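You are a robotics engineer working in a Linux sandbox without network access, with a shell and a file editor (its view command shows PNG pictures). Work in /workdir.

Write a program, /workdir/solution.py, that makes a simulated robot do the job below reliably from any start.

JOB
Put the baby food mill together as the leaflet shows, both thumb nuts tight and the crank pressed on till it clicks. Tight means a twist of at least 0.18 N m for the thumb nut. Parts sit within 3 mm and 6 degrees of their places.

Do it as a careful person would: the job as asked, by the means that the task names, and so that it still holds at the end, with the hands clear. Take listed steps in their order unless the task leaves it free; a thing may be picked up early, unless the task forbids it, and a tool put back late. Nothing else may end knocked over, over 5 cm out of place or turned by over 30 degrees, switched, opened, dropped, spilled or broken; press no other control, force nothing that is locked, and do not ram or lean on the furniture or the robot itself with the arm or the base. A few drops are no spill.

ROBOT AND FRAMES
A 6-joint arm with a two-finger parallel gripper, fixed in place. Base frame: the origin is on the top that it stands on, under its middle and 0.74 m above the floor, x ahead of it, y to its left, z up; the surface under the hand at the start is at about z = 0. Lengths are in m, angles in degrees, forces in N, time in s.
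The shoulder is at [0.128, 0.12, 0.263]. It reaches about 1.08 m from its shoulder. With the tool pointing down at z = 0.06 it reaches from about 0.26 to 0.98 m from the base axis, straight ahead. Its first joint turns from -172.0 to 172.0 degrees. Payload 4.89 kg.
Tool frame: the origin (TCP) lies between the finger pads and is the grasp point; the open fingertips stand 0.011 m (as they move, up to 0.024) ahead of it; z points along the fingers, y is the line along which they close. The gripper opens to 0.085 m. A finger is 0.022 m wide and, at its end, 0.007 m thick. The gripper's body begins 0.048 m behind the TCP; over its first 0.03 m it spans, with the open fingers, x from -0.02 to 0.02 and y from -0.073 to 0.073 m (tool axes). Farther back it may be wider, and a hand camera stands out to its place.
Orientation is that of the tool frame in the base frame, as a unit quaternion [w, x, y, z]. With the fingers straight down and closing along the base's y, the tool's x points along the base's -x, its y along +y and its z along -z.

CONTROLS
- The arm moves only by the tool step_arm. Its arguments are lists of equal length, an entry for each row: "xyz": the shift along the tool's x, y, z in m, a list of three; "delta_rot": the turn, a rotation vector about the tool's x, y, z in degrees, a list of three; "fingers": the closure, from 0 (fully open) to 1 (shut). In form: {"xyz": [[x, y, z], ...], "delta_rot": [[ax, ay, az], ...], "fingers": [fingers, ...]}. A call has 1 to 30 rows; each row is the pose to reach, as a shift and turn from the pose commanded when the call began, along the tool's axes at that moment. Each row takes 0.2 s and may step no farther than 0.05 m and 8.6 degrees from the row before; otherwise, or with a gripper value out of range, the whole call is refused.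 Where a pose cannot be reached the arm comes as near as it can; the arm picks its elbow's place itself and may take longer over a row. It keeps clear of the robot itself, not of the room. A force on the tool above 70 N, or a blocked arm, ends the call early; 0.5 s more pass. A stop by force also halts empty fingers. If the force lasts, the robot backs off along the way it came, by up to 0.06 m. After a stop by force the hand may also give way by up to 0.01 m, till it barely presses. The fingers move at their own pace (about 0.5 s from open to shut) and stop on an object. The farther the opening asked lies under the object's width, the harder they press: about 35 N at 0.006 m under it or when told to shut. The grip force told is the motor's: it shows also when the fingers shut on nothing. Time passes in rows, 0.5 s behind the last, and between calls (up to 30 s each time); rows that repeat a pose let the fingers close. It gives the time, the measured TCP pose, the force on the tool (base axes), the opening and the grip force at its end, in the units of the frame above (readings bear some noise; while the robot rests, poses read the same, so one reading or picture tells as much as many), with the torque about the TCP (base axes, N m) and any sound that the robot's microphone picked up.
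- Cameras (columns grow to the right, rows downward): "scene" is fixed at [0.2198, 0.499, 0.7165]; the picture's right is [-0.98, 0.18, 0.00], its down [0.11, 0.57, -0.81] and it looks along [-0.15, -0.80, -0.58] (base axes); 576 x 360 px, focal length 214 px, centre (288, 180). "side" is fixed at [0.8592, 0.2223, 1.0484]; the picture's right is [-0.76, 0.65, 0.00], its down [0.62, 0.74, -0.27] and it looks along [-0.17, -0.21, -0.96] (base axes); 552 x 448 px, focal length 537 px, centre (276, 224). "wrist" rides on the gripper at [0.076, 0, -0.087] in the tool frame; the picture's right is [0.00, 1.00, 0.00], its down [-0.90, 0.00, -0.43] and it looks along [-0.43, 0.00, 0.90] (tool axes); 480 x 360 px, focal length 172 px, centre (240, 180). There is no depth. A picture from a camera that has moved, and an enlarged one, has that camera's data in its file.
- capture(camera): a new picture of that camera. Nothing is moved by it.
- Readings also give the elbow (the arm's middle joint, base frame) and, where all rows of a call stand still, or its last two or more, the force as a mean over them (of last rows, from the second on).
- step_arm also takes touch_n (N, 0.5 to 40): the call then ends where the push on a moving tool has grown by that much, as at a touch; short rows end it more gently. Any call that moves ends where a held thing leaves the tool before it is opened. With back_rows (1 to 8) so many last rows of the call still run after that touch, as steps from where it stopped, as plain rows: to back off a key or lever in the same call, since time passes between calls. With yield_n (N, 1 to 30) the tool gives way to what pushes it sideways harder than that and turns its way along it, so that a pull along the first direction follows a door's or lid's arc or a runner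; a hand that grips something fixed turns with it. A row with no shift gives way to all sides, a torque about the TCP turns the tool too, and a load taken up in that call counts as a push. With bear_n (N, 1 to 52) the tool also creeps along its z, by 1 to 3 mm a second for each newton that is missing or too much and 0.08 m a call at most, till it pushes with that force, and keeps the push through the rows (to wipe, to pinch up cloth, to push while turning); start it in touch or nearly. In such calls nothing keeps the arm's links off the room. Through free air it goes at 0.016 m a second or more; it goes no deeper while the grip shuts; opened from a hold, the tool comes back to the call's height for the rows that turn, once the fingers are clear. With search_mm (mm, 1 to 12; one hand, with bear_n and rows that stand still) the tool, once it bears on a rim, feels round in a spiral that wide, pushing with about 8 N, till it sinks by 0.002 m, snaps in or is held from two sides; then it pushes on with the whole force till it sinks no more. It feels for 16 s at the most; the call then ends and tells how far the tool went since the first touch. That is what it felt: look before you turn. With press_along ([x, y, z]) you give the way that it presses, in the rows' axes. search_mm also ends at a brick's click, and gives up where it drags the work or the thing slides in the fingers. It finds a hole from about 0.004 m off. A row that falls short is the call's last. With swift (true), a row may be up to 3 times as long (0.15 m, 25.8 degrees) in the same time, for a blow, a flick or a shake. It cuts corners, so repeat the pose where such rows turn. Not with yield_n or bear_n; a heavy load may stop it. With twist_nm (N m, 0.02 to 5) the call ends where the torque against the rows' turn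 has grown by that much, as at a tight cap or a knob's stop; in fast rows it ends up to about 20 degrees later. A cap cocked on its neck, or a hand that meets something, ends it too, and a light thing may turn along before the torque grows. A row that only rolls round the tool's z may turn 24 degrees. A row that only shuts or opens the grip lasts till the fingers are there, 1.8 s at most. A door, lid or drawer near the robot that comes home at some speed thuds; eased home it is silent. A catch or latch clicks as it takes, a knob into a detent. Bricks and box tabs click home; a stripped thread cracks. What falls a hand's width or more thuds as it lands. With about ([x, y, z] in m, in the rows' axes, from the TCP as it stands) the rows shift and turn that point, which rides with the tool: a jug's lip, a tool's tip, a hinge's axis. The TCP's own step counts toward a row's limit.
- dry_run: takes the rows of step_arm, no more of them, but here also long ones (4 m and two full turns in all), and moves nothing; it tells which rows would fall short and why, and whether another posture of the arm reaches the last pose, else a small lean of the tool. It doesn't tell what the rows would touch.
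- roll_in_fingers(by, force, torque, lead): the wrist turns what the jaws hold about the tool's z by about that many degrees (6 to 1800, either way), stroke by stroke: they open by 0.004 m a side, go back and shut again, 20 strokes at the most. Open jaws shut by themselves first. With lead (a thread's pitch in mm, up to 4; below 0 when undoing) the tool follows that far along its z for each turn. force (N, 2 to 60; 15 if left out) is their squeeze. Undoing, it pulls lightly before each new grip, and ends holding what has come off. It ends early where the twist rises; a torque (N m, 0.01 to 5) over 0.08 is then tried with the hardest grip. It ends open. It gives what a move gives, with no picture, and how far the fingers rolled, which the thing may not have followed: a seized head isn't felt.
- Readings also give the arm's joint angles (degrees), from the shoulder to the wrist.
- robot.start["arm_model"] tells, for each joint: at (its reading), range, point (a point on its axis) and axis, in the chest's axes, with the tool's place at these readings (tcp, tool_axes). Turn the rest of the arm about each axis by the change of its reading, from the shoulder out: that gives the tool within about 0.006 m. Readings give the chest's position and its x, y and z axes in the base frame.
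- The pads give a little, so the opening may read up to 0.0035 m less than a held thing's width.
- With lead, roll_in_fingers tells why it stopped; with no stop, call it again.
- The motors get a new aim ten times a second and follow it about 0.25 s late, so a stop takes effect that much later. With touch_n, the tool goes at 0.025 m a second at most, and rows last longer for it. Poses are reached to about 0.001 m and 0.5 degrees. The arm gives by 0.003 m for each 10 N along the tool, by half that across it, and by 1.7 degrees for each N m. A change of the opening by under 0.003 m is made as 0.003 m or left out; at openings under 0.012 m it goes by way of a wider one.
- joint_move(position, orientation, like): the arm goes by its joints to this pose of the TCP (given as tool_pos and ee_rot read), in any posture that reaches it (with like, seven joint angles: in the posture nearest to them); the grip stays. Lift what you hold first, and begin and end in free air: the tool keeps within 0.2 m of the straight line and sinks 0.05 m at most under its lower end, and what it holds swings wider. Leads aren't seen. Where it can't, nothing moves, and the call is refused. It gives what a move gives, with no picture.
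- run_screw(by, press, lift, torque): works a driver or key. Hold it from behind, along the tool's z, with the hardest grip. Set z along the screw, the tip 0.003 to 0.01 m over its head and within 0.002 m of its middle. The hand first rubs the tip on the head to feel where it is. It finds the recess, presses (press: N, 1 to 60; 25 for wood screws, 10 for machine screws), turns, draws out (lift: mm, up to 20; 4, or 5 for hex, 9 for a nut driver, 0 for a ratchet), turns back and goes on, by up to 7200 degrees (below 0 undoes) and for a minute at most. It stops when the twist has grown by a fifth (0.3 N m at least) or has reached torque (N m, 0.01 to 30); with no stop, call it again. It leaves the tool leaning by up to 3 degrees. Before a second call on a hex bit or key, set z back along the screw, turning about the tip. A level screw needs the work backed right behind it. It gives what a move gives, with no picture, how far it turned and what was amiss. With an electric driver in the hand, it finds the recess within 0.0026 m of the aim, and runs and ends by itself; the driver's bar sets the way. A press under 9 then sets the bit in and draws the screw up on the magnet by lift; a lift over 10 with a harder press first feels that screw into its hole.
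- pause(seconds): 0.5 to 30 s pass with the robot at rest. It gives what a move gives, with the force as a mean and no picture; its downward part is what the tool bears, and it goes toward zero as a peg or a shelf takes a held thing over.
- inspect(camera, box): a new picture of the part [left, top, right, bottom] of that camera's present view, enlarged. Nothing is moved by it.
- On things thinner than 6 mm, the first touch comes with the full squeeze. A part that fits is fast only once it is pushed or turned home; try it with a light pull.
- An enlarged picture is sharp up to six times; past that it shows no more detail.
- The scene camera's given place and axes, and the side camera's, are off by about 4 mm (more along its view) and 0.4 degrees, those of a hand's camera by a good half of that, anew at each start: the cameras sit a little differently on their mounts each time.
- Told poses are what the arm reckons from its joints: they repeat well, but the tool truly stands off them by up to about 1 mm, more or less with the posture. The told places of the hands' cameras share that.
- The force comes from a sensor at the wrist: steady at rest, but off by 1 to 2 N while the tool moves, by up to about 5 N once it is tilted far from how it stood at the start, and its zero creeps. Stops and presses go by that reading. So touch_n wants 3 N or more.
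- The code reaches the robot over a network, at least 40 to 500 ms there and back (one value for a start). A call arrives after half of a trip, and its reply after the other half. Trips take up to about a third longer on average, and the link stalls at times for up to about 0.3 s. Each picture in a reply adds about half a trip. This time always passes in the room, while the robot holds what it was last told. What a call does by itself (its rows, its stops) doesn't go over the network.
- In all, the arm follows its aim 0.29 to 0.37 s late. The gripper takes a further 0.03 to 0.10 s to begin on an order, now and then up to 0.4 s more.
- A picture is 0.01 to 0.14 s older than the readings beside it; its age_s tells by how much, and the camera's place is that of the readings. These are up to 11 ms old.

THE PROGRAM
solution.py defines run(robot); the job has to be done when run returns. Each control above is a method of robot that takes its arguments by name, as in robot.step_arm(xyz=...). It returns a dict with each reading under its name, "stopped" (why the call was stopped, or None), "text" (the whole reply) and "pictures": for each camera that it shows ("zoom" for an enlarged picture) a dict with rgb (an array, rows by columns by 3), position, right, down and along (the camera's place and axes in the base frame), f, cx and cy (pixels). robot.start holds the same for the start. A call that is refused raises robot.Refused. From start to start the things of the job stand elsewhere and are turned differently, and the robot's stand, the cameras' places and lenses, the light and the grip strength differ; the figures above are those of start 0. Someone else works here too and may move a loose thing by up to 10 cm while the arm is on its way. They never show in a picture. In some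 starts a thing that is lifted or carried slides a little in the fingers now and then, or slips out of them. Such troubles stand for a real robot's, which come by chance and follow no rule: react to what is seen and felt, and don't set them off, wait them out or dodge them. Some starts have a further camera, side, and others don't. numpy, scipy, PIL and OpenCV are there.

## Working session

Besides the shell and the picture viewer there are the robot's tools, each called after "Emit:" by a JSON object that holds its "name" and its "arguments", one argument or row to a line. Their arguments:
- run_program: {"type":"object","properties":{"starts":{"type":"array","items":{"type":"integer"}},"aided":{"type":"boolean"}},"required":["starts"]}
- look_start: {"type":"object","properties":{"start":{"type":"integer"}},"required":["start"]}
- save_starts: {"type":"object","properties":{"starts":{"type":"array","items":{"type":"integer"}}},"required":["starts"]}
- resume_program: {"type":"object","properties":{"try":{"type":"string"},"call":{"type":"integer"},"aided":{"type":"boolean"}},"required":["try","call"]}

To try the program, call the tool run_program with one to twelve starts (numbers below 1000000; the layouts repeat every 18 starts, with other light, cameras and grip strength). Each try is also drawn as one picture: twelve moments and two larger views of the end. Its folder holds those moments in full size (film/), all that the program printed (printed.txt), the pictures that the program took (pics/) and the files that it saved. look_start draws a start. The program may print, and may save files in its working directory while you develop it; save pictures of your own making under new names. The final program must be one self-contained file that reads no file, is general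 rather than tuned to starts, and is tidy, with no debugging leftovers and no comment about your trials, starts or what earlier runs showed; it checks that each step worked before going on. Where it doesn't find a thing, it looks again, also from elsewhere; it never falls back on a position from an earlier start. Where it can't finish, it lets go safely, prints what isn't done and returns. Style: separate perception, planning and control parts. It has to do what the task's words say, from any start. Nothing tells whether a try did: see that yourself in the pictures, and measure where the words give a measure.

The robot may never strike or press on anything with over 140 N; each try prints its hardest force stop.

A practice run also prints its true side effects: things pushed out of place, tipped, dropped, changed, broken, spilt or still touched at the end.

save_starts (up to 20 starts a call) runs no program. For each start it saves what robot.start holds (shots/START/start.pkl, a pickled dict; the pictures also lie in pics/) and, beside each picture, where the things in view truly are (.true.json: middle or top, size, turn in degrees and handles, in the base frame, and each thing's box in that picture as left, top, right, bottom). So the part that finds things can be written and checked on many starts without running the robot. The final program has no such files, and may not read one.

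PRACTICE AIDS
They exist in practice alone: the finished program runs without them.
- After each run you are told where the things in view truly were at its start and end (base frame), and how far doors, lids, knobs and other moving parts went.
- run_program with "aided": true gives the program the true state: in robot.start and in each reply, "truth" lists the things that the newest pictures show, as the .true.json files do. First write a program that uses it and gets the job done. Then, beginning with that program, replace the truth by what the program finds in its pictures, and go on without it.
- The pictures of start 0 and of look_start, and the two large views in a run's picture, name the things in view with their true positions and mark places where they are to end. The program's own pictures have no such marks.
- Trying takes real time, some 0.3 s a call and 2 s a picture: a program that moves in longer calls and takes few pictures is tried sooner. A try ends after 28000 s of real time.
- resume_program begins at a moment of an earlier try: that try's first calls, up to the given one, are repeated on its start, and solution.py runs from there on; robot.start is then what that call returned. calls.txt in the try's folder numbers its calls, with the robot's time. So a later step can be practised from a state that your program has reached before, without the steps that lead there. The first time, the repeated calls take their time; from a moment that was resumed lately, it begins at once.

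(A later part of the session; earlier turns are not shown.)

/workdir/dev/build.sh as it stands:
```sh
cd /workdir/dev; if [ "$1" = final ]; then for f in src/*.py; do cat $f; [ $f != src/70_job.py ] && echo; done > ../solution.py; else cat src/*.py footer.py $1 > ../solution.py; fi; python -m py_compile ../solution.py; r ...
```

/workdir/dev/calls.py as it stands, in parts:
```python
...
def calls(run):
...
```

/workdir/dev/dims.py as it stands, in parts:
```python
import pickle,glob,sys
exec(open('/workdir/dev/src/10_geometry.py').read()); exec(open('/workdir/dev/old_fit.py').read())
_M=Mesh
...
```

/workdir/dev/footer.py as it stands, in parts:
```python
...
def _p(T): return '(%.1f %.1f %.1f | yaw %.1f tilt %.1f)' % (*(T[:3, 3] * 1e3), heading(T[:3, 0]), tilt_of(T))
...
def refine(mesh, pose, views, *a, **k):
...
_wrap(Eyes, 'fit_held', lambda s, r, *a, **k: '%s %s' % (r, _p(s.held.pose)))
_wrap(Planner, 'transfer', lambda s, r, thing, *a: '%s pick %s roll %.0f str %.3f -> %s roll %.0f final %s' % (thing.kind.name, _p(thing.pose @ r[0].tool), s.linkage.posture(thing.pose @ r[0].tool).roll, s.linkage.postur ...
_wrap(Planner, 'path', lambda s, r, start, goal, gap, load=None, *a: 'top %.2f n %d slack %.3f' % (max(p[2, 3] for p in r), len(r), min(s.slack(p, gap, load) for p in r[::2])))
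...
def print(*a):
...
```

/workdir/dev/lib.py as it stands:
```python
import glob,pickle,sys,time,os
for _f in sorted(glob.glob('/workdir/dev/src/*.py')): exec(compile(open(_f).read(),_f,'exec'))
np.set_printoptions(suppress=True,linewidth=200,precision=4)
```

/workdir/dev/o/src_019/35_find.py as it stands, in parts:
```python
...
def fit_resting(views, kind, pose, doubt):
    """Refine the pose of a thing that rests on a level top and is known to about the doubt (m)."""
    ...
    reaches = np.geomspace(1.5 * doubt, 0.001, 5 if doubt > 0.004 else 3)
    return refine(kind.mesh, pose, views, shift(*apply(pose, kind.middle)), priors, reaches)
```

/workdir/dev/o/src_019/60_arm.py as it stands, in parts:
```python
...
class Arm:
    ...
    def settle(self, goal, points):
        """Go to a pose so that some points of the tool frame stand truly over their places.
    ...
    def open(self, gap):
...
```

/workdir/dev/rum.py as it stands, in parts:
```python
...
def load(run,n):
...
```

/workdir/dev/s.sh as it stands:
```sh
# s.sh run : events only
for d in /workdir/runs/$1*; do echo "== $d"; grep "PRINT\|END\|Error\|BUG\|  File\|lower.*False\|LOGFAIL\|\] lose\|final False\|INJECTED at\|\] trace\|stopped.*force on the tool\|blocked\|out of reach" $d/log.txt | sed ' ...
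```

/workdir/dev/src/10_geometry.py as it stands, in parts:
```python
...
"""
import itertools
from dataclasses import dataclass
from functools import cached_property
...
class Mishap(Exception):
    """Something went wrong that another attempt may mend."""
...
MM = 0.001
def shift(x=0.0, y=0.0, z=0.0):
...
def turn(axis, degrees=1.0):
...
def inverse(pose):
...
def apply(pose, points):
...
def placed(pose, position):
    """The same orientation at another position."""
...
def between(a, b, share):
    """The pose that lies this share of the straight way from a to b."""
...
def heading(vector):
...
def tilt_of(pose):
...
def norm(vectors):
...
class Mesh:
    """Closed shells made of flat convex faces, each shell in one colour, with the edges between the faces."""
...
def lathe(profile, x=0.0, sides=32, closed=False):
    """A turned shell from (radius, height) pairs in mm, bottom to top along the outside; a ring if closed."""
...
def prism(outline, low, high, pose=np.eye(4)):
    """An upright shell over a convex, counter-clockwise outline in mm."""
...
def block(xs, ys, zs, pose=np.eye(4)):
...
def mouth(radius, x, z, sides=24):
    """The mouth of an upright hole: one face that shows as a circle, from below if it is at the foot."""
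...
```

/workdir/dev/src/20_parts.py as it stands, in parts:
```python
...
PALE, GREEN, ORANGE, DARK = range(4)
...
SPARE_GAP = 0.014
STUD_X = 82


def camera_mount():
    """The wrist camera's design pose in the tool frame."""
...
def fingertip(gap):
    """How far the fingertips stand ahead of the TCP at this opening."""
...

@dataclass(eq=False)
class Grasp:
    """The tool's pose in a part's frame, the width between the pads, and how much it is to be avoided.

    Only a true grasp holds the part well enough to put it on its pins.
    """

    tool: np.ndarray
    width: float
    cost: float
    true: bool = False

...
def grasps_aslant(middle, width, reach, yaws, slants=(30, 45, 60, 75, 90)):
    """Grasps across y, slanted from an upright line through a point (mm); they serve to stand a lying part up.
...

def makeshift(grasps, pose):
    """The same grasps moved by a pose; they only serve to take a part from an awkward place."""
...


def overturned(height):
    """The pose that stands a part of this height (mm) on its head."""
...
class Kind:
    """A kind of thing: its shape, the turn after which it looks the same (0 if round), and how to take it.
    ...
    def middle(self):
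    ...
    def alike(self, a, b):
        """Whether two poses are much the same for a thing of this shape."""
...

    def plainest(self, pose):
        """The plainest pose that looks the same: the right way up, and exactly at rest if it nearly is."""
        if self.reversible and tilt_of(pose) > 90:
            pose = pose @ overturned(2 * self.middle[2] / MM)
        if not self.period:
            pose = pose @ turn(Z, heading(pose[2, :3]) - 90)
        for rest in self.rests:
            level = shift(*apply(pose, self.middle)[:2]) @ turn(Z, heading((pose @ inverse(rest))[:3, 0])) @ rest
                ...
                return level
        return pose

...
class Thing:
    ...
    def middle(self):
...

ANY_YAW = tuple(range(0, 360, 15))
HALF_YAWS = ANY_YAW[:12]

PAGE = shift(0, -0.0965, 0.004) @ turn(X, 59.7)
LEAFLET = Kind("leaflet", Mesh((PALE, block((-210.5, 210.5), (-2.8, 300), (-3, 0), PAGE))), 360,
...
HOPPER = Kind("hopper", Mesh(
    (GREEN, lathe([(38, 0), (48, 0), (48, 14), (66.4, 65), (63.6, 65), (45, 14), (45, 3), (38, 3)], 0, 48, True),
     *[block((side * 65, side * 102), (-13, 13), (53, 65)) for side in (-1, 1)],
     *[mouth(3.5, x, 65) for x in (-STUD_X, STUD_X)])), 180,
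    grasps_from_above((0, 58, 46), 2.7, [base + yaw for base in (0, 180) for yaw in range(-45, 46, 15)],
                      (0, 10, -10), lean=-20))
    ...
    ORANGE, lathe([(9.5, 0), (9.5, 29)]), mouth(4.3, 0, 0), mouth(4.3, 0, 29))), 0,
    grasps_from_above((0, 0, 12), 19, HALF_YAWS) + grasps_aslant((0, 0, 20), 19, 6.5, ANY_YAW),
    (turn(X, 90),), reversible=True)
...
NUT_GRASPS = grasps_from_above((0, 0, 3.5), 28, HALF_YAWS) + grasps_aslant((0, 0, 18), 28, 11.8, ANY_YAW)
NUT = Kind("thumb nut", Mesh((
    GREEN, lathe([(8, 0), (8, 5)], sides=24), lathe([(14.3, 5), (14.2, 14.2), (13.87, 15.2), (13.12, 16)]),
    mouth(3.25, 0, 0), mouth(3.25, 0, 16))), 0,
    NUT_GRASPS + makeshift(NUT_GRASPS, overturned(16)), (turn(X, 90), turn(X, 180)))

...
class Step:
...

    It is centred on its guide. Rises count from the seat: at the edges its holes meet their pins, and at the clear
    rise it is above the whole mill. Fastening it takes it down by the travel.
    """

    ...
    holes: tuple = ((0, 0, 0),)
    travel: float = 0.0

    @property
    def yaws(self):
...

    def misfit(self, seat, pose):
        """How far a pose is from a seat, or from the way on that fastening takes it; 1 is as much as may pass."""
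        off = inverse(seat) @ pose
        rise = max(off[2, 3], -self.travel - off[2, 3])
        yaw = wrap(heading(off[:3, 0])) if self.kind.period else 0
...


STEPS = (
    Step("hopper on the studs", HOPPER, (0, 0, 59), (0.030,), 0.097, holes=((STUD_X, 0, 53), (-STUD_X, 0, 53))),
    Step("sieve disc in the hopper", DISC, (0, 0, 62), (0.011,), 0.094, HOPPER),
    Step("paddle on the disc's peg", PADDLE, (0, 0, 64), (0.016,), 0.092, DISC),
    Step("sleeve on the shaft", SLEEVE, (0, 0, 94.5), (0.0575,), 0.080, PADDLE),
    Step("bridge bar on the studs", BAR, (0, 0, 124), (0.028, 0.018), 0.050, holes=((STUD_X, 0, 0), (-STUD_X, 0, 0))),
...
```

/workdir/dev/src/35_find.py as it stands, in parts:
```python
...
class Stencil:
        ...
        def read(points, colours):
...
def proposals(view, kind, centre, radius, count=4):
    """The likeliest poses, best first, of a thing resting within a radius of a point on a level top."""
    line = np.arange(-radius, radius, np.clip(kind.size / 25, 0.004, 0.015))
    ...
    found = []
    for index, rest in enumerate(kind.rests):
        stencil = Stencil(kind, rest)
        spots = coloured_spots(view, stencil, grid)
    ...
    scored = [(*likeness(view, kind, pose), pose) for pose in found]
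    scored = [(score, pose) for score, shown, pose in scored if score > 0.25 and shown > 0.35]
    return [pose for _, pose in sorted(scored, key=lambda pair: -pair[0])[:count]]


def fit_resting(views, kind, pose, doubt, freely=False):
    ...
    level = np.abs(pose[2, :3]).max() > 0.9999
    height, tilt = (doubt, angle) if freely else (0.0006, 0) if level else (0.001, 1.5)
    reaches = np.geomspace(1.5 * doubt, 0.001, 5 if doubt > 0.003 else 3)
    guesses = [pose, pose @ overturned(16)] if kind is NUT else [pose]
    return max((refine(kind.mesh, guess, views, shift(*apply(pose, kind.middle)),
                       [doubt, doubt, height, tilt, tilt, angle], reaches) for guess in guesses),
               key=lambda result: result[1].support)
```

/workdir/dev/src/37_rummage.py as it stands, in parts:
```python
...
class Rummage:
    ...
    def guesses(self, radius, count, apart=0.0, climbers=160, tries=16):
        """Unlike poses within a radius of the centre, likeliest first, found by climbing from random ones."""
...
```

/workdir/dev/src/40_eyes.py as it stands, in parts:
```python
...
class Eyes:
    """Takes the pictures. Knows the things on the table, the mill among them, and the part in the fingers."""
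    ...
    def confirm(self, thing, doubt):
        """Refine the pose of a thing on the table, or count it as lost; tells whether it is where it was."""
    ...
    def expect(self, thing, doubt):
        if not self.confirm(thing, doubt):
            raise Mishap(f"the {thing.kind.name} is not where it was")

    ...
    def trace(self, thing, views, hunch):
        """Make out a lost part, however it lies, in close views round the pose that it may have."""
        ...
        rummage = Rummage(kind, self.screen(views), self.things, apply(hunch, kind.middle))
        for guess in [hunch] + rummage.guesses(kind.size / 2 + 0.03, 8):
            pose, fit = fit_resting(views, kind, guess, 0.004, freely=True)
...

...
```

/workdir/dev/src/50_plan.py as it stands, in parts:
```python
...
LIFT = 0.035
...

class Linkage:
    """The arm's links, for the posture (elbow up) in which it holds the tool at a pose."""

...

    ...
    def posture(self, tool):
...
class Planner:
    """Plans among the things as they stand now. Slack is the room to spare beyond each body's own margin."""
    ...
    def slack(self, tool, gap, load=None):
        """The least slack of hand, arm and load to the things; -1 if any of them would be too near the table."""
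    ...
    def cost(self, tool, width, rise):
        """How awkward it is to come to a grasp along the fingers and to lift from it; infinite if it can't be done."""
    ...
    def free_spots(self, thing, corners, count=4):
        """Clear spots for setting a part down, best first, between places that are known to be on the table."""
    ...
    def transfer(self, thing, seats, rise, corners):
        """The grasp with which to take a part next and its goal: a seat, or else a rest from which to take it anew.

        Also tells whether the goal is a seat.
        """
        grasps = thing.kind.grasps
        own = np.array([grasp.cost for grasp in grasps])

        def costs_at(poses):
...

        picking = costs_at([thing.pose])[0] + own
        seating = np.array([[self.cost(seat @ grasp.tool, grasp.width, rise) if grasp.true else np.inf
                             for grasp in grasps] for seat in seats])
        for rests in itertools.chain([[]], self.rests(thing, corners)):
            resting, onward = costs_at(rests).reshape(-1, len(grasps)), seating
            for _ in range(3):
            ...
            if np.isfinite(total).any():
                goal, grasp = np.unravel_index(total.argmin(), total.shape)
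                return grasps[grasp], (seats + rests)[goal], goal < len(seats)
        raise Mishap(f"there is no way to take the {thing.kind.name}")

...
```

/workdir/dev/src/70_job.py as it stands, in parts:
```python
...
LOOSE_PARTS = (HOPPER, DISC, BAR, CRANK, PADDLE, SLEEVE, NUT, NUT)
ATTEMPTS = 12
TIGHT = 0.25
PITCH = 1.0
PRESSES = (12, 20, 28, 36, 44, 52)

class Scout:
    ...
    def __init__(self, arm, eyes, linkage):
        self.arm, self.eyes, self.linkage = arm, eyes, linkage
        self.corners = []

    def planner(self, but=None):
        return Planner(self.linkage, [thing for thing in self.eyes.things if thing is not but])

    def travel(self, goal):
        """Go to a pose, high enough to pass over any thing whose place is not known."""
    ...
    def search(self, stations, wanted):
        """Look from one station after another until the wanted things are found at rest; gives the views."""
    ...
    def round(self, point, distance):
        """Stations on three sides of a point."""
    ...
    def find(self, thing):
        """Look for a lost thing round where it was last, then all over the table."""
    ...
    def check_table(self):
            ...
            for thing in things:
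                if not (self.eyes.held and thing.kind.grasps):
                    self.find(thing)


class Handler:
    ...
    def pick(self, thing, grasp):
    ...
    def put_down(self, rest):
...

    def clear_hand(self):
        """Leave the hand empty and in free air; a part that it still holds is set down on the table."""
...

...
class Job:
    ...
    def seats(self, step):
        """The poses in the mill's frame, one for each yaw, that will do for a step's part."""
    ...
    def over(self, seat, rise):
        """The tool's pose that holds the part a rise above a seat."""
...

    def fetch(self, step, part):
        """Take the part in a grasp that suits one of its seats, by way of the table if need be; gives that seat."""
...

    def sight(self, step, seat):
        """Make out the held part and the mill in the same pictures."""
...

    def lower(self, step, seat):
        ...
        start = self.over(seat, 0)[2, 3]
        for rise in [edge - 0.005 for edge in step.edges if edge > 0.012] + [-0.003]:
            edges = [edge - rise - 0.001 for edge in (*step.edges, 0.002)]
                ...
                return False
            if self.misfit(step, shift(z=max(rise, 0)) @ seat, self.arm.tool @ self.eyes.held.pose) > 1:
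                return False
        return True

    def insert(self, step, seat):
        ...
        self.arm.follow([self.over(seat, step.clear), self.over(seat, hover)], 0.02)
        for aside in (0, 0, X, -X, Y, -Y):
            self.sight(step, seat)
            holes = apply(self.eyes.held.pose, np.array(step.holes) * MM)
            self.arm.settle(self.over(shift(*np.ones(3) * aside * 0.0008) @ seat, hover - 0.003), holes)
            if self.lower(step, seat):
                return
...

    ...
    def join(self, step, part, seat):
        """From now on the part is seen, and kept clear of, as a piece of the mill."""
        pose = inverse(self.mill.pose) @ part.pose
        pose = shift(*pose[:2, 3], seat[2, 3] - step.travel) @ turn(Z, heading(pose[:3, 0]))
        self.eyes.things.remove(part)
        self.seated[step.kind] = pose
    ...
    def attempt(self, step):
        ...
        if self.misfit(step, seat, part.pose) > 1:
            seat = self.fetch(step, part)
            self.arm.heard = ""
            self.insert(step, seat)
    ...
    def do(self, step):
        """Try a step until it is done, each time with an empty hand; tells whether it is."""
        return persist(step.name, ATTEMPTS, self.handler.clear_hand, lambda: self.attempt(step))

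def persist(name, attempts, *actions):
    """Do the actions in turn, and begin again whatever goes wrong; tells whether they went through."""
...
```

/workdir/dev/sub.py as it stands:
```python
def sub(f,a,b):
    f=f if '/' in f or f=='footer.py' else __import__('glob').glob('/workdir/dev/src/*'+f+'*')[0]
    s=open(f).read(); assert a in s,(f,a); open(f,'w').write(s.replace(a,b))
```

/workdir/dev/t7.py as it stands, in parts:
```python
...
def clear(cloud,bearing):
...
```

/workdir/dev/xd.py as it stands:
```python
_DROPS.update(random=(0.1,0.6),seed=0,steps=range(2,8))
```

View /workdir/dev/a.png

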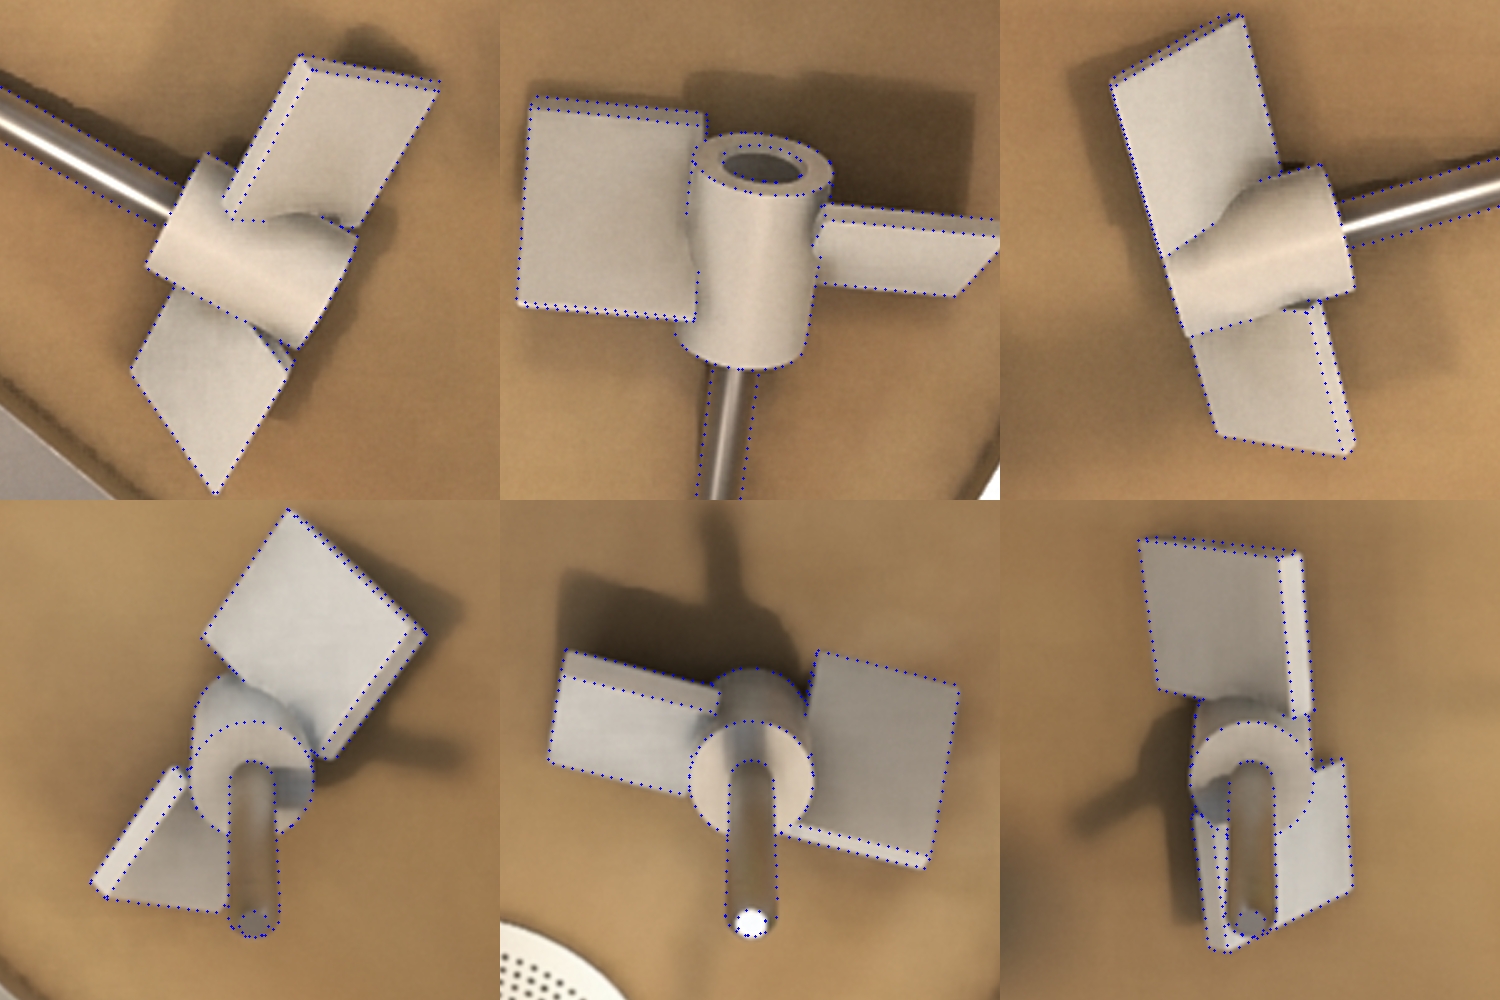

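```bash
cd /workdir/dev; cat > e.py <<'EOF'
from sub import sub
sub('parts','''PADDLE = Kind("paddle", Mesh((
    PALE, lathe([(11, 0), (11, 30)], sides=24), lathe([(4, 30), (4, 84.5), (2.2, 88)], sides=16),
    *[block((8.7, 37.2), (-18.5, 18.5), (-2, 2), turn(Z, yaw) @ shift(z=0.012) @ turn(X, -35)) for yaw in (0, 180)])), 180,
''','''BLADE = [(12, 0), (17, 0), (-8.5, 23.8), (-12.3, 21)]
PADDLE = Kind("paddle", Mesh((
    PALE, lathe([(11.1, 0), (11.1, 30.2)], sides=24), lathe([(4, 30.2), (4, 84.5), (2.2, 88)], sides=16),
    mouth(6.5, 0, 0), *[prism(BLADE, 8.7, 37, turn(Z, yaw) @ turn(X, 90)) for yaw in (90, 270)])), 180,
''')
EOF
python e.py; python - <<'EOF'
from lib import *
print(np.round(turn(Z,90)@turn(X,90),2)[:3,:3], np.round(turn([1,1,1],120/3**.5),2)[:3,:3])
from calls import calls
C=calls('022_start2')
for n,k,r in C[345:350]:
    if r.get('truth'): print(r['truth'][0]); break
EOF
```

```text
[[ 0. -0.  1.]
 [ 1.  0. -0.]
 [ 0.  1.  0.]] [[-0.  0.  1.]
 [ 1. -0.  0.]
 [ 0.  1. -0.]]
{'name': 'food mill pot', 'centre': [0.582, 0.028, 0.071], 'size': [0.2, 0.15, 0.142], 'yaw': 51.0, 'tilt': 0, 'foot_top_z': [0.0, 0.142]}
```

```bash
cd /workdir/dev; cat > seaterr.py <<'EOF'
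import re,glob,sys,numpy as np
rows={}
for pat in sys.argv[1:]:
  for f in sorted(glob.glob('/workdir/runs/%s*/log.txt'%pat)):
    mill=tool=None; seated={}; catches=0
    for l in open(f):
        m=re.search(r'fit#\d+ (pot|mill) \((\S+) (\S+) (\S+) \| yaw (\S+)',l)
        if m: mill=float(m[5]); mz=float(m[4])
        m=re.search(r'transfer .*-> \(\S+ \S+ \S+ \| yaw (\S+) tilt.*final True',l)
        if m: tool=float(m[1]); catches=0
        if re.search(r'\] lower .* False',l): catches+=1
        m=re.search(r'\] lower (.*) True \((\S+) (\S+) (\S+) \|',l)
        if m and tool is not None:
            x,y=float(m[2]),float(m[3]); x-=82*np.sign(x)*(abs(x)>50); a=np.radians(tool-mill)
            rows.setdefault(m[1],[]).append((x*np.cos(a)+y*np.sin(a),-x*np.sin(a)+y*np.cos(a),mz,catches))
for k,r in rows.items():
    r=np.array(r); print('%-11s n %d mean %s sd %s catches %d |'%(k,len(r),np.round(r[:,:3].mean(0),2),np.round(r[:,:3].std(0),2),r[:,3].sum()),' '.join('%.1f,%.1f%s'%(a,b,'!'*int(d)) for a,b,c,d in r[-16:]))
EOF
python seaterr.py 01[6-9] 02
```

```text
hopper      n 13 mean [-0.05 -0.59 -0.06] sd [0.33 0.58 0.54] catches 5 | -0.5,0.2 -0.5,-0.4 0.1,-0.6 0.2,-1.3 -0.1,-1.0 0.2,0.1 0.5,-0.9 -0.4,-1.3 -0.3,-1.1!! 0.0,-0.9 0.5,0.7!!! -0.3,-0.6 -0.2,-0.6
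sieve disc  n 12 mean [-0.52 -0.13 -0.52] sd [0.53 0.26 0.27] catches 2 | -0.1,-0.4 -0.7,-0.5 -0.7,-0.3 -0.7,0.2 -0.0,-0.1 -0.2,-0.4! -1.3,0.2 0.6,-0.1 -1.4,-0.4 -0.5,0.2 -0.6,0.2 -0.6,-0.1!
paddle      n 10 mean [-0.29 -0.03 -0.53] sd [0.5  0.53 0.29] catches 0 | -0.5,0.4 -0.7,0.0 -0.4,0.0 -0.2,0.1 -0.1,-0.5 1.0,0.0 -0.6,-0.6 -0.7,0.0 -0.8,-0.9 -0.1,1.1
sleeve      n 8 mean [-0.52 -0.47 -0.71] sd [0.3  0.46 0.32] catches 0 | -0.5,-0.5 -0.7,0.0 -0.5,-0.1 -1.0,-0.9 -0.1,-1.0 -0.7,-0.5 -0.0,0.2 -0.6,-1.0
bridge bar  n 8 mean [ 0.1   0.06 -0.76] sd [0.17 0.19 0.3 ] catches 0 | 0.3,0.1 0.1,-0.3 -0.1,0.3 0.2,0.1 0.4,0.2 -0.0,0.1 -0.0,0.2 -0.1,-0.2
thumb nut   n 13 mean [-0.2  -0.08 -0.64] sd [0.62 0.43 0.42] catches 5 | 0.2,-0.7 -0.5,0.1!!! -0.1,0.1 0.4,-0.1 -0.7,0.2 -0.5,-0.2 -0.3,0.2 0.4,0.8 -0.4,0.3 -1.0,-0.3 0.5,-0.1 -1.4,-0.9!! 0.8,-0.4
crank       n 5 mean [-0.06 -0.16 -0.76] sd [0.31 0.41 0.17] catches 0 | 0.3,-0.3 -0.4,-0.0 0.3,-0.9 -0.4,0.2 -0.1,0.2
```

```bash
cd /workdir/dev; cat > e.py <<'EOF'
from sub import sub
sub('parts','''def makeshift(grasps, pose):''','''def grasps_endways(height, reach):
    """Grasps by the two ends of a round part of this height (mm); the fingertips pass its axis by the reach (mm)."""
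    width = height * MM
    return [Grasp(shift(z=width / 2) @ turn(Z, yaw) @ turn(X, 90) @ turn(Z, flip)
                  @ shift(z=reach * MM - fingertip(width)), width, 6) for yaw in ANY_YAW for flip in (0, 180)]


def makeshift(grasps, pose):''')
sub('parts','''ANY_YAW = tuple(range(0, 360, 15))
HALF_YAWS = ANY_YAW[:12]

PAGE''','''PAGE''')
sub('parts','''STUD_X = 82
''','''STUD_X = 82
ANY_YAW = tuple(range(0, 360, 15))
HALF_YAWS = ANY_YAW[:12]
''')
sub('parts','''grasps_aslant((0, 0, 20), 19, 6.5, ANY_YAW),''','''grasps_aslant((0, 0, 20), 19, 6.5, ANY_YAW) + grasps_endways(29, 1),''')
sub('parts','''    NUT_GRASPS + makeshift(NUT_GRASPS, overturned(16)), (turn''','''    NUT_GRASPS + makeshift(NUT_GRASPS, overturned(16)) + grasps_endways(16, 5), (turn''')
sub('parts','''    def plainest(self, pose):
        """The plainest pose that looks the same: the right way up, and exactly at rest if it nearly is."""
        if self.reversible and tilt_of(pose) > 90:
            pose = pose @ overturned(2 * self.middle[2] / MM)
        if not self.period:
            pose = pose @ turn(Z, heading(pose[2, :3]) - 90)
''','''    def on_its_head(self, pose):
        return pose @ overturned(2 * self.middle[2] / MM)

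    def guises(self, pose):
        """The ways up in which a pose may be taken; a round thing is turned about its axis to have x level."""
        poses = [pose, self.on_its_head(pose)] if self.reversible else [pose]
        return [pose @ turn(Z, 0 if self.period else heading(pose[2, :3]) - 90) for pose in poses]

    def plainest(self, pose):
        """The plainest pose that looks the same: the right way up, and exactly at rest if it nearly is."""
        pose = min(self.guises(pose), key=tilt_of)
''')
sub('parts','''    def misfit(self, seat, pose):
        """How far a pose is from a seat, or from the way on that fastening takes it; 1 is as much as may pass."""
        off = inverse(seat) @ pose
        rise = max(off[2, 3], -self.travel - off[2, 3])''','''    def misfit(self, seat, pose, lag=0.0):
        """How far a pose is from a seat, or from the way on that fastening takes it; 1 is as much as may pass."""
        off = inverse(seat) @ pose
        rise = max(off[2, 3] - lag, -self.travel - off[2, 3])''')
sub('find','''    guesses = [pose, pose @ overturned(16)] if kind is NUT else [pose]
    return max((refine(kind.mesh, guess, views, shift(*apply(pose, kind.middle)),
                       [doubt, doubt, height, tilt, tilt, angle], reaches) for guess in guesses),
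               key=lambda result: result[1].support)''','''    return refine(kind.mesh, pose, views, shift(*apply(pose, kind.middle)),
                  [doubt, doubt, height, tilt, tilt, angle], reaches)''')
sub('find','(0.001, 1.5)','(0.0006, 0.6)')
sub('find','''    """The likeliest poses, best first, of a thing resting within a radius of a point on a level top."""''',
'''    """The likeliest poses, best first, of a thing standing or lying within a radius of a point on the table."""''')
sub('find','''    for index, rest in enumerate(kind.rests):
        stencil''','''    for index, rest in enumerate(rest for rest in kind.rests if tilt_of(rest) < 135):
        stencil''')
sub('find','''    scored = [(score, pose) for score, shown, pose in scored if score > 0.25 and shown > 0.35]''',
'''    scored = [(score - tilt_of(pose) / 600, pose) for score, shown, pose in scored if score > 0.25 and shown > 0.35]''')
sub('eyes','''        if not self.confirm(thing, doubt):
            raise''','''        """Refine the pose of a thing that plans rest on, which must be much the same."""
        before = thing.pose
        if not (self.confirm(thing, doubt) and thing.kind.alike(before, thing.pose)):
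            raise''')
sub('eyes','''        for guess in [hunch] + rummage.guesses(kind.size / 2 + 0.03, 8):''','''        guesses = [hunch] + rummage.guesses(kind.size / 2 + 0.03, 8)
        for guess in guesses + [kind.on_its_head(guess) for guess in guesses[:3] if kind is NUT]:''')
sub('plan','''        """The grasp with which to take a part next and its goal: a seat, or else a rest from which to take it anew.

        Also tells whether the goal is a seat.
        """
        grasps = thing.kind.grasps''','''        """The next move of a part toward one of the seats: to the seat, or to a rest from which to take it anew."""
        grasps, guises = thing.kind.grasps, thing.kind.guises(thing.pose)''')
sub('plan','''        picking = costs_at([thing.pose])[0] + own
''','''        picking = costs_at(guises)[:, None] + own
''')
sub('plan','''        for rests in itertools.chain([[]], self.rests(thing, corners)):
''','''        for rests in itertools.chain([[]], self.rests(thing, corners) if np.isfinite(picking).any() else []):
''')
sub('plan','''                goal, grasp = np.unravel_index(total.argmin(), total.shape)
                return grasps[grasp], (seats + rests)[goal], goal < len(seats)
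        raise Mishap(f"there is no way to take the {thing.kind.name}")''','''                guise, goal, grasp = np.unravel_index(total.argmin(), total.shape)
                return Move(guises[guise], grasps[grasp], (seats + rests)[goal], goal < len(seats))
        return None''')
sub('plan','''class Linkage:''','''@dataclass
class Move:
    """A part is taken with a grasp from its start pose to a goal, which may be its final one."""

    start: np.ndarray
    grasp: Grasp
    goal: np.ndarray
    final: bool


class Linkage:''')
sub('job','''    def clear_hand(self):''','''    def fetch(self, part, goals, rise):
        """Take a part in a grasp that suits one of the goals, by way of the table if need be; gives that goal."""
        for _ in range(7):
            move = self.scout.planner(part).transfer(part, goals, rise, self.scout.corners)
            if move is None:
                self.make_room(part)
                continue
            part.pose = move.start
            self.pick(part, move.grasp)
            if move.final:
                return move.goal
            self.put_down(move.goal)
        raise Mishap(f"the {part.kind.name} would not be turned")

    def make_room(self, part):
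        """Move the nearest loose neighbour of a part that can be taken toward a free spot."""
        distances = {thing: cKDTree(part.cloud).query(thing.cloud)[0].min() for thing in self.eyes.things
                     if thing.kind.grasps and thing is not part}
        for thing in sorted((thing for thing in distances if distances[thing] < 0.07), key=distances.get):
            planner = self.scout.planner(thing)
            for rests in itertools.islice(planner.rests(thing, self.scout.corners), 2):
                move = planner.transfer(thing, rests, LIFT, self.scout.corners)
                if move:
                    thing.pose = move.start
                    self.pick(thing, move.grasp)
                    return self.put_down(move.goal)
        raise Mishap(f"there is no way to take the {part.kind.name}")

    def clear_hand(self):''')
a=open('src/70_job.py').read(); i=a.index('    def fetch(self, step, part):'); j=a.index('    def sight(')
open('src/70_job.py','w').write(a[:i]+a[j:])
sub('job','''            seat = self.fetch(step, part)
''','''            goal = self.handler.fetch(part, [self.mill.pose @ seat for seat in self.seats(step)], step.clear)
            seat = inverse(self.mill.pose) @ goal
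''')
sub('job','''        for rise in [edge - 0.005 for edge in step.edges if edge > 0.012] + [-0.003]:''','''        for rise in [edge - 0.008 for edge in step.edges if edge > 0.012] + [-0.003]:''')
sub('job','''            if self.misfit(step, shift(z=max(rise, 0)) @ seat, self.arm.tool @ self.eyes.held.pose) > 1:
''','''            due = shift(z=max(rise, 0)) @ self.mill.pose @ seat
            if step.misfit(due, self.arm.tool @ self.eyes.held.pose, lag=0.002 * (rise > 0)) > 1:
''')
sub('job','''        for aside in (0, 0, X, -X, Y, -Y):
            self.sight(step, seat)
            holes = apply(self.eyes.held.pose, np.array(step.holes) * MM)
            self.arm.settle(self.over(shift(*np.ones(3) * aside * 0.0008) @ seat, hover - 0.003), holes)
''','''        for x, y in ASIDES:
            self.sight(step, seat)
            holes = apply(self.eyes.held.pose, np.array(step.holes) * MM)
            aside = apply(turn(Z, heading(self.arm.tool[:3, 0])), [x * MM, y * MM, 0])
            self.arm.settle(shift(*aside) @ self.over(seat, hover - 0.003), holes)
''')
sub('job','''PRESSES =''','''ASIDES = ((0, 0), (-0.7, -0.4), (0.8, 0), (0, 0.9), (0, -1), (-1.5, 0.4), (1.5, -0.9), (1.3, 1.2), (-1.5, -1.3))
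PRESSES =''')
sub('job','''        pose = inverse(self.mill.pose) @ part.pose
        pose = shift(*pose[:2, 3], seat[2, 3] - step.travel) @ turn(Z, heading(pose[:3, 0]))
''','''        seen = inverse(self.mill.pose) @ part.pose
        pose = shift(z=-step.travel) @ between(seat, placed(seat, [*seen[:2, 3], seat[2, 3]]), step.play)
        if len(step.holes) == 1:
            pose = placed(turn(Z, heading(seen[:3, 0])), pose[:3, 3])
''')
sub('parts','''Fastening it takes it down by the travel.
''','''Fastening it takes it down by the travel. Its play is the share of an offset,
    as seen, that it may truly have.
''')
sub('parts','''    travel: float = 0.0
''','''    travel: float = 0.0
    play: float = 0.25
''')
sub('parts','(0.011,), 0.094, HOPPER)','(0.011,), 0.094, HOPPER, play=0.5)')
sub('job','''        self.corners = []

''','''        self.corners = []
        self.searches = collections.Counter()

''')
sub('job','''                if not (self.eyes.held and thing.kind.grasps):
                    self.find(thing)''','''                if self.searches[thing] < SEARCHES and not (self.eyes.held and thing.kind.grasps):
                    self.find(thing)
                    self.searches[thing] += thing in self.eyes.lost''')
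sub('job','ATTEMPTS = 12\n','ATTEMPTS = 12\nSEARCHES = 2\n')
sub('job','''        return persist(step.name''','''        self.scout.searches.clear()
        return persist(step.name''')
sub('geometry','import itertools\n','import collections\nimport itertools\n')
sub('footer.py',"""lambda s, r, thing, *a: '%s pick %s roll %.0f str %.3f -> %s roll %.0f final %s' % (thing.kind.name, _p(thing.pose @ r[0].tool), s.linkage.posture(thing.pose @ r[0].tool).roll, s.linkage.posture(thing.pose @ r[0].tool).stretch, _p(r[1] @ r[0].tool), s.linkage.posture(r[1] @ r[0].tool).roll, r[2]))""",
"""lambda s, r, thing, *a: '%s NO WAY' % thing.kind.name if r is None else '%s t%.0f>t%.0f pick %s roll %.0f str %.3f -> %s roll %.0f final %s' % (thing.kind.name, tilt_of(r.start), tilt_of(r.goal), _p(r.start @ r.grasp.tool), s.linkage.posture(r.start @ r.grasp.tool).roll, s.linkage.posture(r.start @ r.grasp.tool).stretch, _p(r.goal @ r.grasp.tool), s.linkage.posture(r.goal @ r.grasp.tool).roll, r.final))""")
EOF
python e.py; sed -i 's/final False\\|/final False\\|NO WAY\\|leant\\|/' s.sh; sed -i "s/| cut -c1-\${W:-200} | head/| sed 's\/ pick (.*final\/ final\/' | cut -c1-\${W:-200} | head/" s.sh; cat s.sh; grep -n "def guises" -A8 src/20_parts.py
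```

```text
# s.sh run : events only
for d in /workdir/runs/$1*; do echo "== $d"; grep "PRINT\|END\|Error\|BUG\|  File\|lower.*False\|LOGFAIL\|\] lose\|final False\|NO WAY\|leant\|INJECTED at\|\] trace\|stopped.*force on the tool\|blocked\|out of reach" $d/log.txt | sed 's/ (.*\..s cpu)//; s/ {.*} / /; s/ gap .* M \[[^]]*\]//; s/array(//g' | grep -v "\] feel left" | sed 's/ pick (.*final/ final/' | cut -c1-${W:-200} | head -${N:-45}; done
151:    def guises(self, pose):
152-        """The ways up in which a pose may be taken; a round thing is turned about its axis to have x level."""
153-        poses = [pose, self.on_its_head(pose)] if self.reversible else [pose]
154-        return [pose @ turn(Z, 0 if self.period else heading(pose[2, :3]) - 90) for pose in poses]
155-
156-    def plainest(self, pose):
157-        """The plainest pose that looks the same: the right way up, and exactly at rest if it nearly is."""
158-        pose = min(self.guises(pose), key=tilt_of)
159-        for rest in self.rests:
```

```bash
cd /workdir/dev; cat > t14.py <<'EOF'
from rum import *
from rum import _p
run,n,k=sys.argv[1],sys.argv[2],int(sys.argv[3])
kind,views,things,centre,true=load(run,n)
st=pickle.load(open(glob.glob('/workdir/runs/%s*'%run)[-1]+'/state_%d.pkl'%k,'rb')); L=Linkage(st[1]); corners=st[7]
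class A: tool=np.eye(4); gap=.085
e=Eyes(None,A); e.things=things; t=Thing(kind,shift(*centre)@shift(*-kind.middle)); e.lost=[t]; e.trace(t,views,t.pose)
print(kind.name,t in e.things,_p(t.pose),np.round(t.middle*1e3),true)
mill=[x for x in things if x.kind.name in('mill','pot')][0]; step=STEPS[k]; seats=[mill.pose@shift(*np.array(step.seat)*MM)@turn(Z,y) for y in step.yaws]
for i in range(5):
    t0=time.time(); m=Planner(L,[x for x in things if x is not t]).transfer(t,seats,step.clear,corners)
    if not m: print('no way'); break
    print(_p(m.start),'grasp',_p(m.grasp.tool),m.grasp.width,'tool',_p(m.start@m.grasp.tool),'->',_p(m.goal),m.final,'%.1fs'%(time.time()-t0)); t.pose=m.goal
    if m.final: break
EOF
python t14.py 022_start7 225 3; python t14.py 022_start10 172 2; python t14.py 020_start2 204 2;  echo "_DROPS.update(random=(0.1,0.7),seed=0,steps=range(2,8))" > xd.py; sh build.sh xd.py
```

```text
sleeve True (665 -62 10 y-43 t90) [655. -72.  10.] [(array([656., -71.,  10.]), 137.0, 90)]
(665 -62 10 y-43 t90) grasp (-6 22 14 y15 t90) 0.029 tool (651 -68 32 y-43 t165) -> (723 -249 10 y180 t90) False 2.3s
(723 -249 10 y180 t90) grasp (0 20 27 y-90 t120) 0.019 tool (723 -222 30 y90 t150) -> (723 -234 0 y180 t0) False 2.2s
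(723 -234 0 y90 t0) grasp (-0 -0 36 y60 t180) 0.019 tool (723 -234 36 y150 t180) -> (589 104 94 y131 t0) True 1.1s
paddle True (849 -302 17 y-116 t99) [ 888. -322.   10.] [(array([ 889., -321.,   10.]), 64.0, 99)]
no way
paddle True (684 -179 19 y131 t99) [ 651. -208.   12.] [(array([ 652., -207.,   10.]), 131.0, 99)]
(684 -179 19 y131 t99) grasp (-0 -18 50 y-70 t90) 0.008 tool (645 -214 30 y41 t171) -> (709 -348 17 y-49 t99) False 5.3s
(709 -348 17 y-49 t99) grasp (-0 -19 60 y-90 t135) 0.008 tool (756 -307 27 y-142 t126) -> (742 -320 0 y180 t0) False 1.5s
(742 -320 0 y180 t0) grasp (0 -0 80 y-45 t180) 0.008 tool (742 -320 80 y135 t180) -> (582 26 64 y-129 t0) True 1.2s
```

```bash
cd /workdir/dev; cat >> t14.py <<'EOF'
if not m:
    P=Planner(L,[x for x in things if x is not t]); print([(x.kind.name,np.round(x.middle*1e3)) for x in things]); print(np.round(P.free_spots(t,corners),3))
    for g in kind.grasps:
        tool=t.pose@g.tool
        if tool[2,2]<-.6 and abs(tool[2,1])<.1: q=L.posture(tool); print(_p(g.tool),'tilt %.0f'%(180-tilt_of(tool)),'cost %.1f'%P.cost(tool,g.width,LIFT),'slack %.4f'%P.slack(tool,g.width+SPARE_GAP),'str %.2f roll %.0f sw %.0f'%(q.stretch,q.roll,q.swerve))
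EOF
python t14.py 022_start10 172 2
```

```text
paddle True (849 -302 17 y-116 t99) [ 888. -322.   10.] [(array([ 889., -321.,   10.]), 64.0, 99)]
no way
[('leaflet', array([ 550., -249.,  132.])), ('mill', array([690.,  20.,  70.])), ('bridge bar', array([ 866., -215.,    4.])), ('crank', array([850., -80.,  20.])), ('sleeve', array([ 757., -266.,   15.])), ('thumb nut', array([ 730., -213.,    8.])), ('thumb nut', array([ 939., -336.,    8.])), ('paddle', array([ 888., -322.,   10.]))]
[[ 0.831 -0.337  0.   ]
 [ 0.935 -0.143  0.   ]
 [ 0.985 -0.181  0.   ]]
(-0 -21 57 y90 t120) tilt 39 cost inf slack -0.0699 str 1.19 roll -180 sw 4
(-0 -21 57 y-90 t120) tilt 39 cost inf slack -0.0699 str 1.19 roll 0 sw 4
(-0 -20 53 y90 t105) tilt 24 cost inf slack -1.0000 str 1.10 roll 179 sw 4
(-0 -20 53 y-90 t105) tilt 24 cost inf slack -1.0000 str 1.10 roll -1 sw 4
(-0 -18 50 y90 t90) tilt 10 cost inf slack -1.0000 str 1.01 roll 178 sw 3
(-0 -18 50 y-70 t90) tilt 10 cost inf slack -1.0000 str 1.01 roll -2 sw 3
(-0 -21 83 y90 t120) tilt 39 cost inf slack -1.0000 str 1.22 roll -180 sw 4
(-0 -21 83 y-90 t120) tilt 39 cost inf slack -1.0000 str 1.22 roll 0 sw 4
(-0 -20 79 y90 t105) tilt 24 cost inf slack -1.0000 str 1.13 roll 179 sw 4
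(-0 -20 79 y-90 t105) tilt 24 cost inf slack -1.0000 str 1.13 roll -1 sw 4
(-0 -18 76 y90 t90) tilt 10 cost inf slack -1.0000 str 1.05 roll 178 sw 3
(-0 -18 76 y-70 t90) tilt 10 cost inf slack -1.0000 str 1.05 roll -2 sw 3
```

```bash
cd /workdir/dev; python - <<'EOF'
import cv2,numpy as np,glob
T=[cv2.resize(cv2.imread(glob.glob(f'/workdir/shots/{s}/pics/*scene.png')[0]),(576,360)) for s in (10,3,7)]
S=[glob.glob(f'/workdir/shots/{s}/pics/*side.png') for s in range(18)]; S=[cv2.resize(cv2.imread(f[0]),(576,440)) for f in S if f][:3]
cv2.imwrite('a.png',np.vstack([np.hstack(T),np.hstack(S)]))
EOF
```

```text
(no output)
```

View /workdir/dev/a.png

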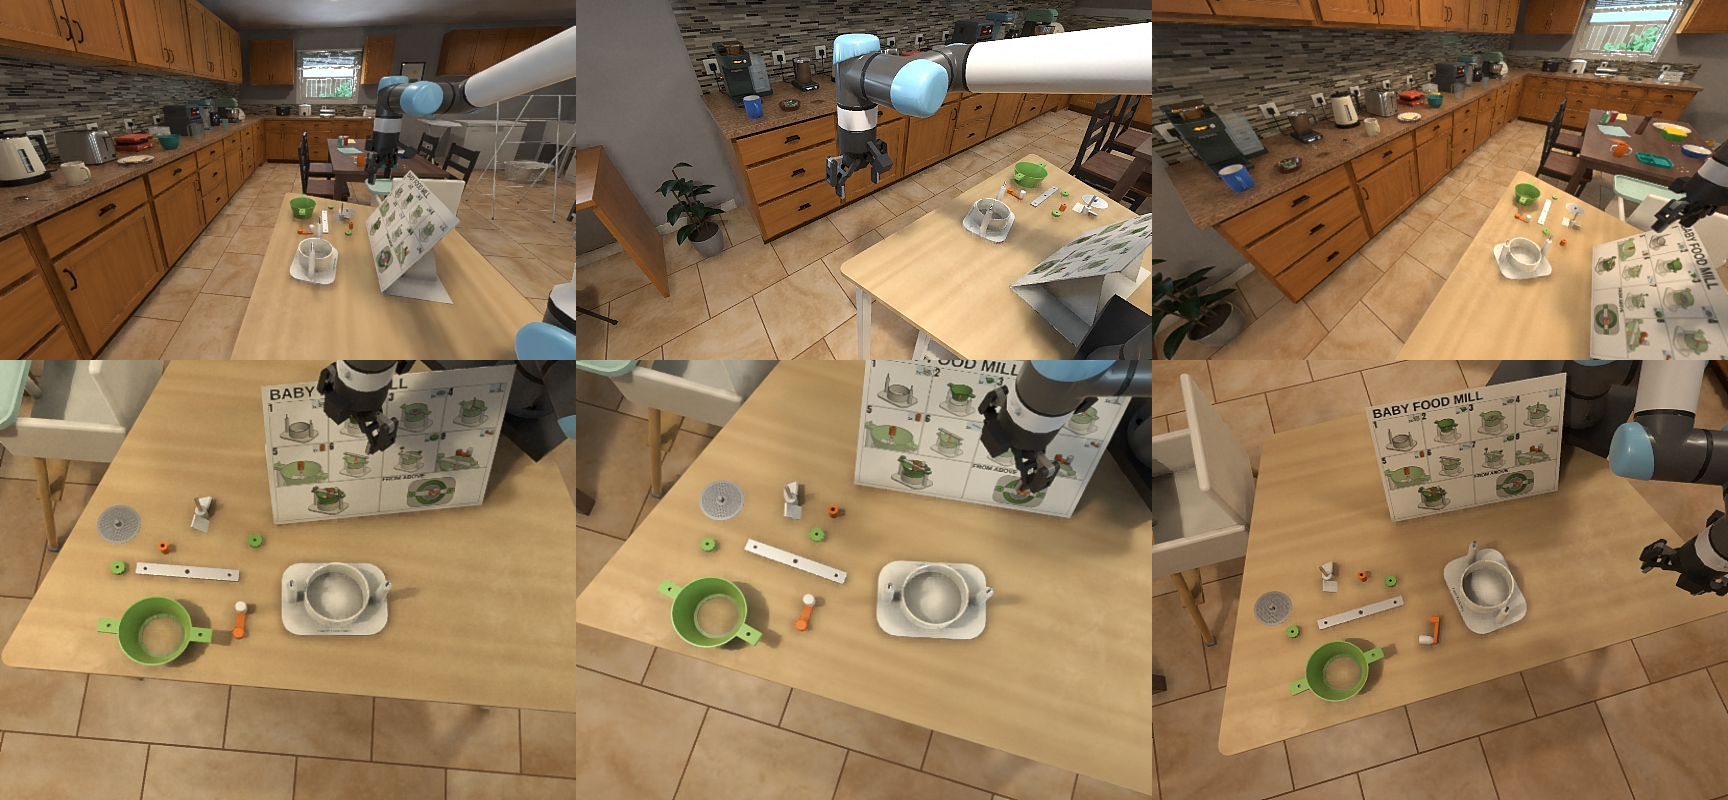

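```bash
cd /workdir/dev; cat > e.py <<'EOF'
from sub import sub
sub('parts','shift(corner - reach * MM, 0, -corner)','shift(abs(corner) - reach * MM, 0, -corner)')
sub('parts','''    + grasps_aslant((0, 0, 50), 8, 6, ANY_YAW) + grasps_aslant((0, 0, 76), 8, 6, ANY_YAW[::2]))''',
'''    + grasps_aslant((0, 0, 47), 8, 7, ANY_YAW) + grasps_aslant((0, 0, 76), 8, 6, ANY_YAW[::2])
    + grasps_aslant((0, 0, 52), 8, 6, ANY_YAW, (105, 120)))''')
sub('plan','corners, count=4)','corners, count=6)')
EOF
python e.py; python t14.py 022_start10 172 2; python t14.py 022_start7 143 2; sh build.sh xd.py
```

```text
paddle True (849 -302 17 y-116 t99) [ 888. -322.   10.] [(array([ 889., -321.,   10.]), 64.0, 99)]
(849 -302 17 y-116 t99) grasp (-0 -20 49 y90 t75) 0.008 tool (895 -324 29 y154 t173) -> (867 -313 17 y124 t99) False 3.5s
(867 -313 17 y124 t99) grasp (5 -20 49 y-75 t75) 0.008 tool (822 -338 29 y-150 t167) -> (811 -376 17 y-26 t99) False 3.2s
(811 -376 17 y-26 t99) grasp (-0 -18 57 y-90 t135) 0.008 tool (837 -323 26 y-121 t126) -> (831 -337 0 y180 t0) False 1.2s
(831 -337 0 y180 t0) grasp (-0 0 80 y0 t180) 0.008 tool (831 -337 80 y180 t180) -> (690 20 63 y127 t0) True 1.0s
paddle True (784 -216 17 y-129 t99) [ 818. -243.   10.] [(array([ 818., -243.,   10.]), 52.0, 99)]
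(784 -216 17 y-129 t99) grasp (-0 -20 49 y90 t75) 0.008 tool (824 -247 30 y142 t173) -> (730 -191 17 y171 t99) False 6.9s
(730 -191 17 y171 t99) grasp (-0 -18 57 y-90 t135) 0.008 tool (721 -249 26 y78 t126) -> (723 -234 0 y180 t0) False 1.5s
(723 -234 0 y180 t0) grasp (0 -0 80 y-60 t180) 0.008 tool (723 -234 80 y120 t180) -> (589 105 63 y-94 t0) True 1.2s
```

```bash
cd /workdir/dev; python - <<'EOF'
from sub import sub
sub('plan',' - 0.05 * norm(spots - thing.middle)','')
EOF
python t14.py 022_start10 172 2 | cut -c1-150;  sh build.sh xd.py
```

```text
paddle True (849 -302 17 y-116 t99) [ 888. -322.   10.] [(array([ 889., -321.,   10.]), 64.0, 99)]
(849 -302 17 y-116 t99) grasp (-0 -20 49 y90 t75) 0.008 tool (895 -324 29 y154 t173) -> (867 -313 17 y124 t99) False 3.6s
(867 -313 17 y124 t99) grasp (5 -20 49 y-75 t75) 0.008 tool (822 -338 29 y-150 t167) -> (811 -376 17 y-26 t99) False 3.4s
(811 -376 17 y-26 t99) grasp (-0 -18 57 y-90 t135) 0.008 tool (837 -323 26 y-121 t126) -> (831 -337 0 y180 t0) False 1.3s
(831 -337 0 y180 t0) grasp (-0 0 80 y0 t180) 0.008 tool (831 -337 80 y180 t180) -> (690 20 63 y127 t0) True 1.0s
```

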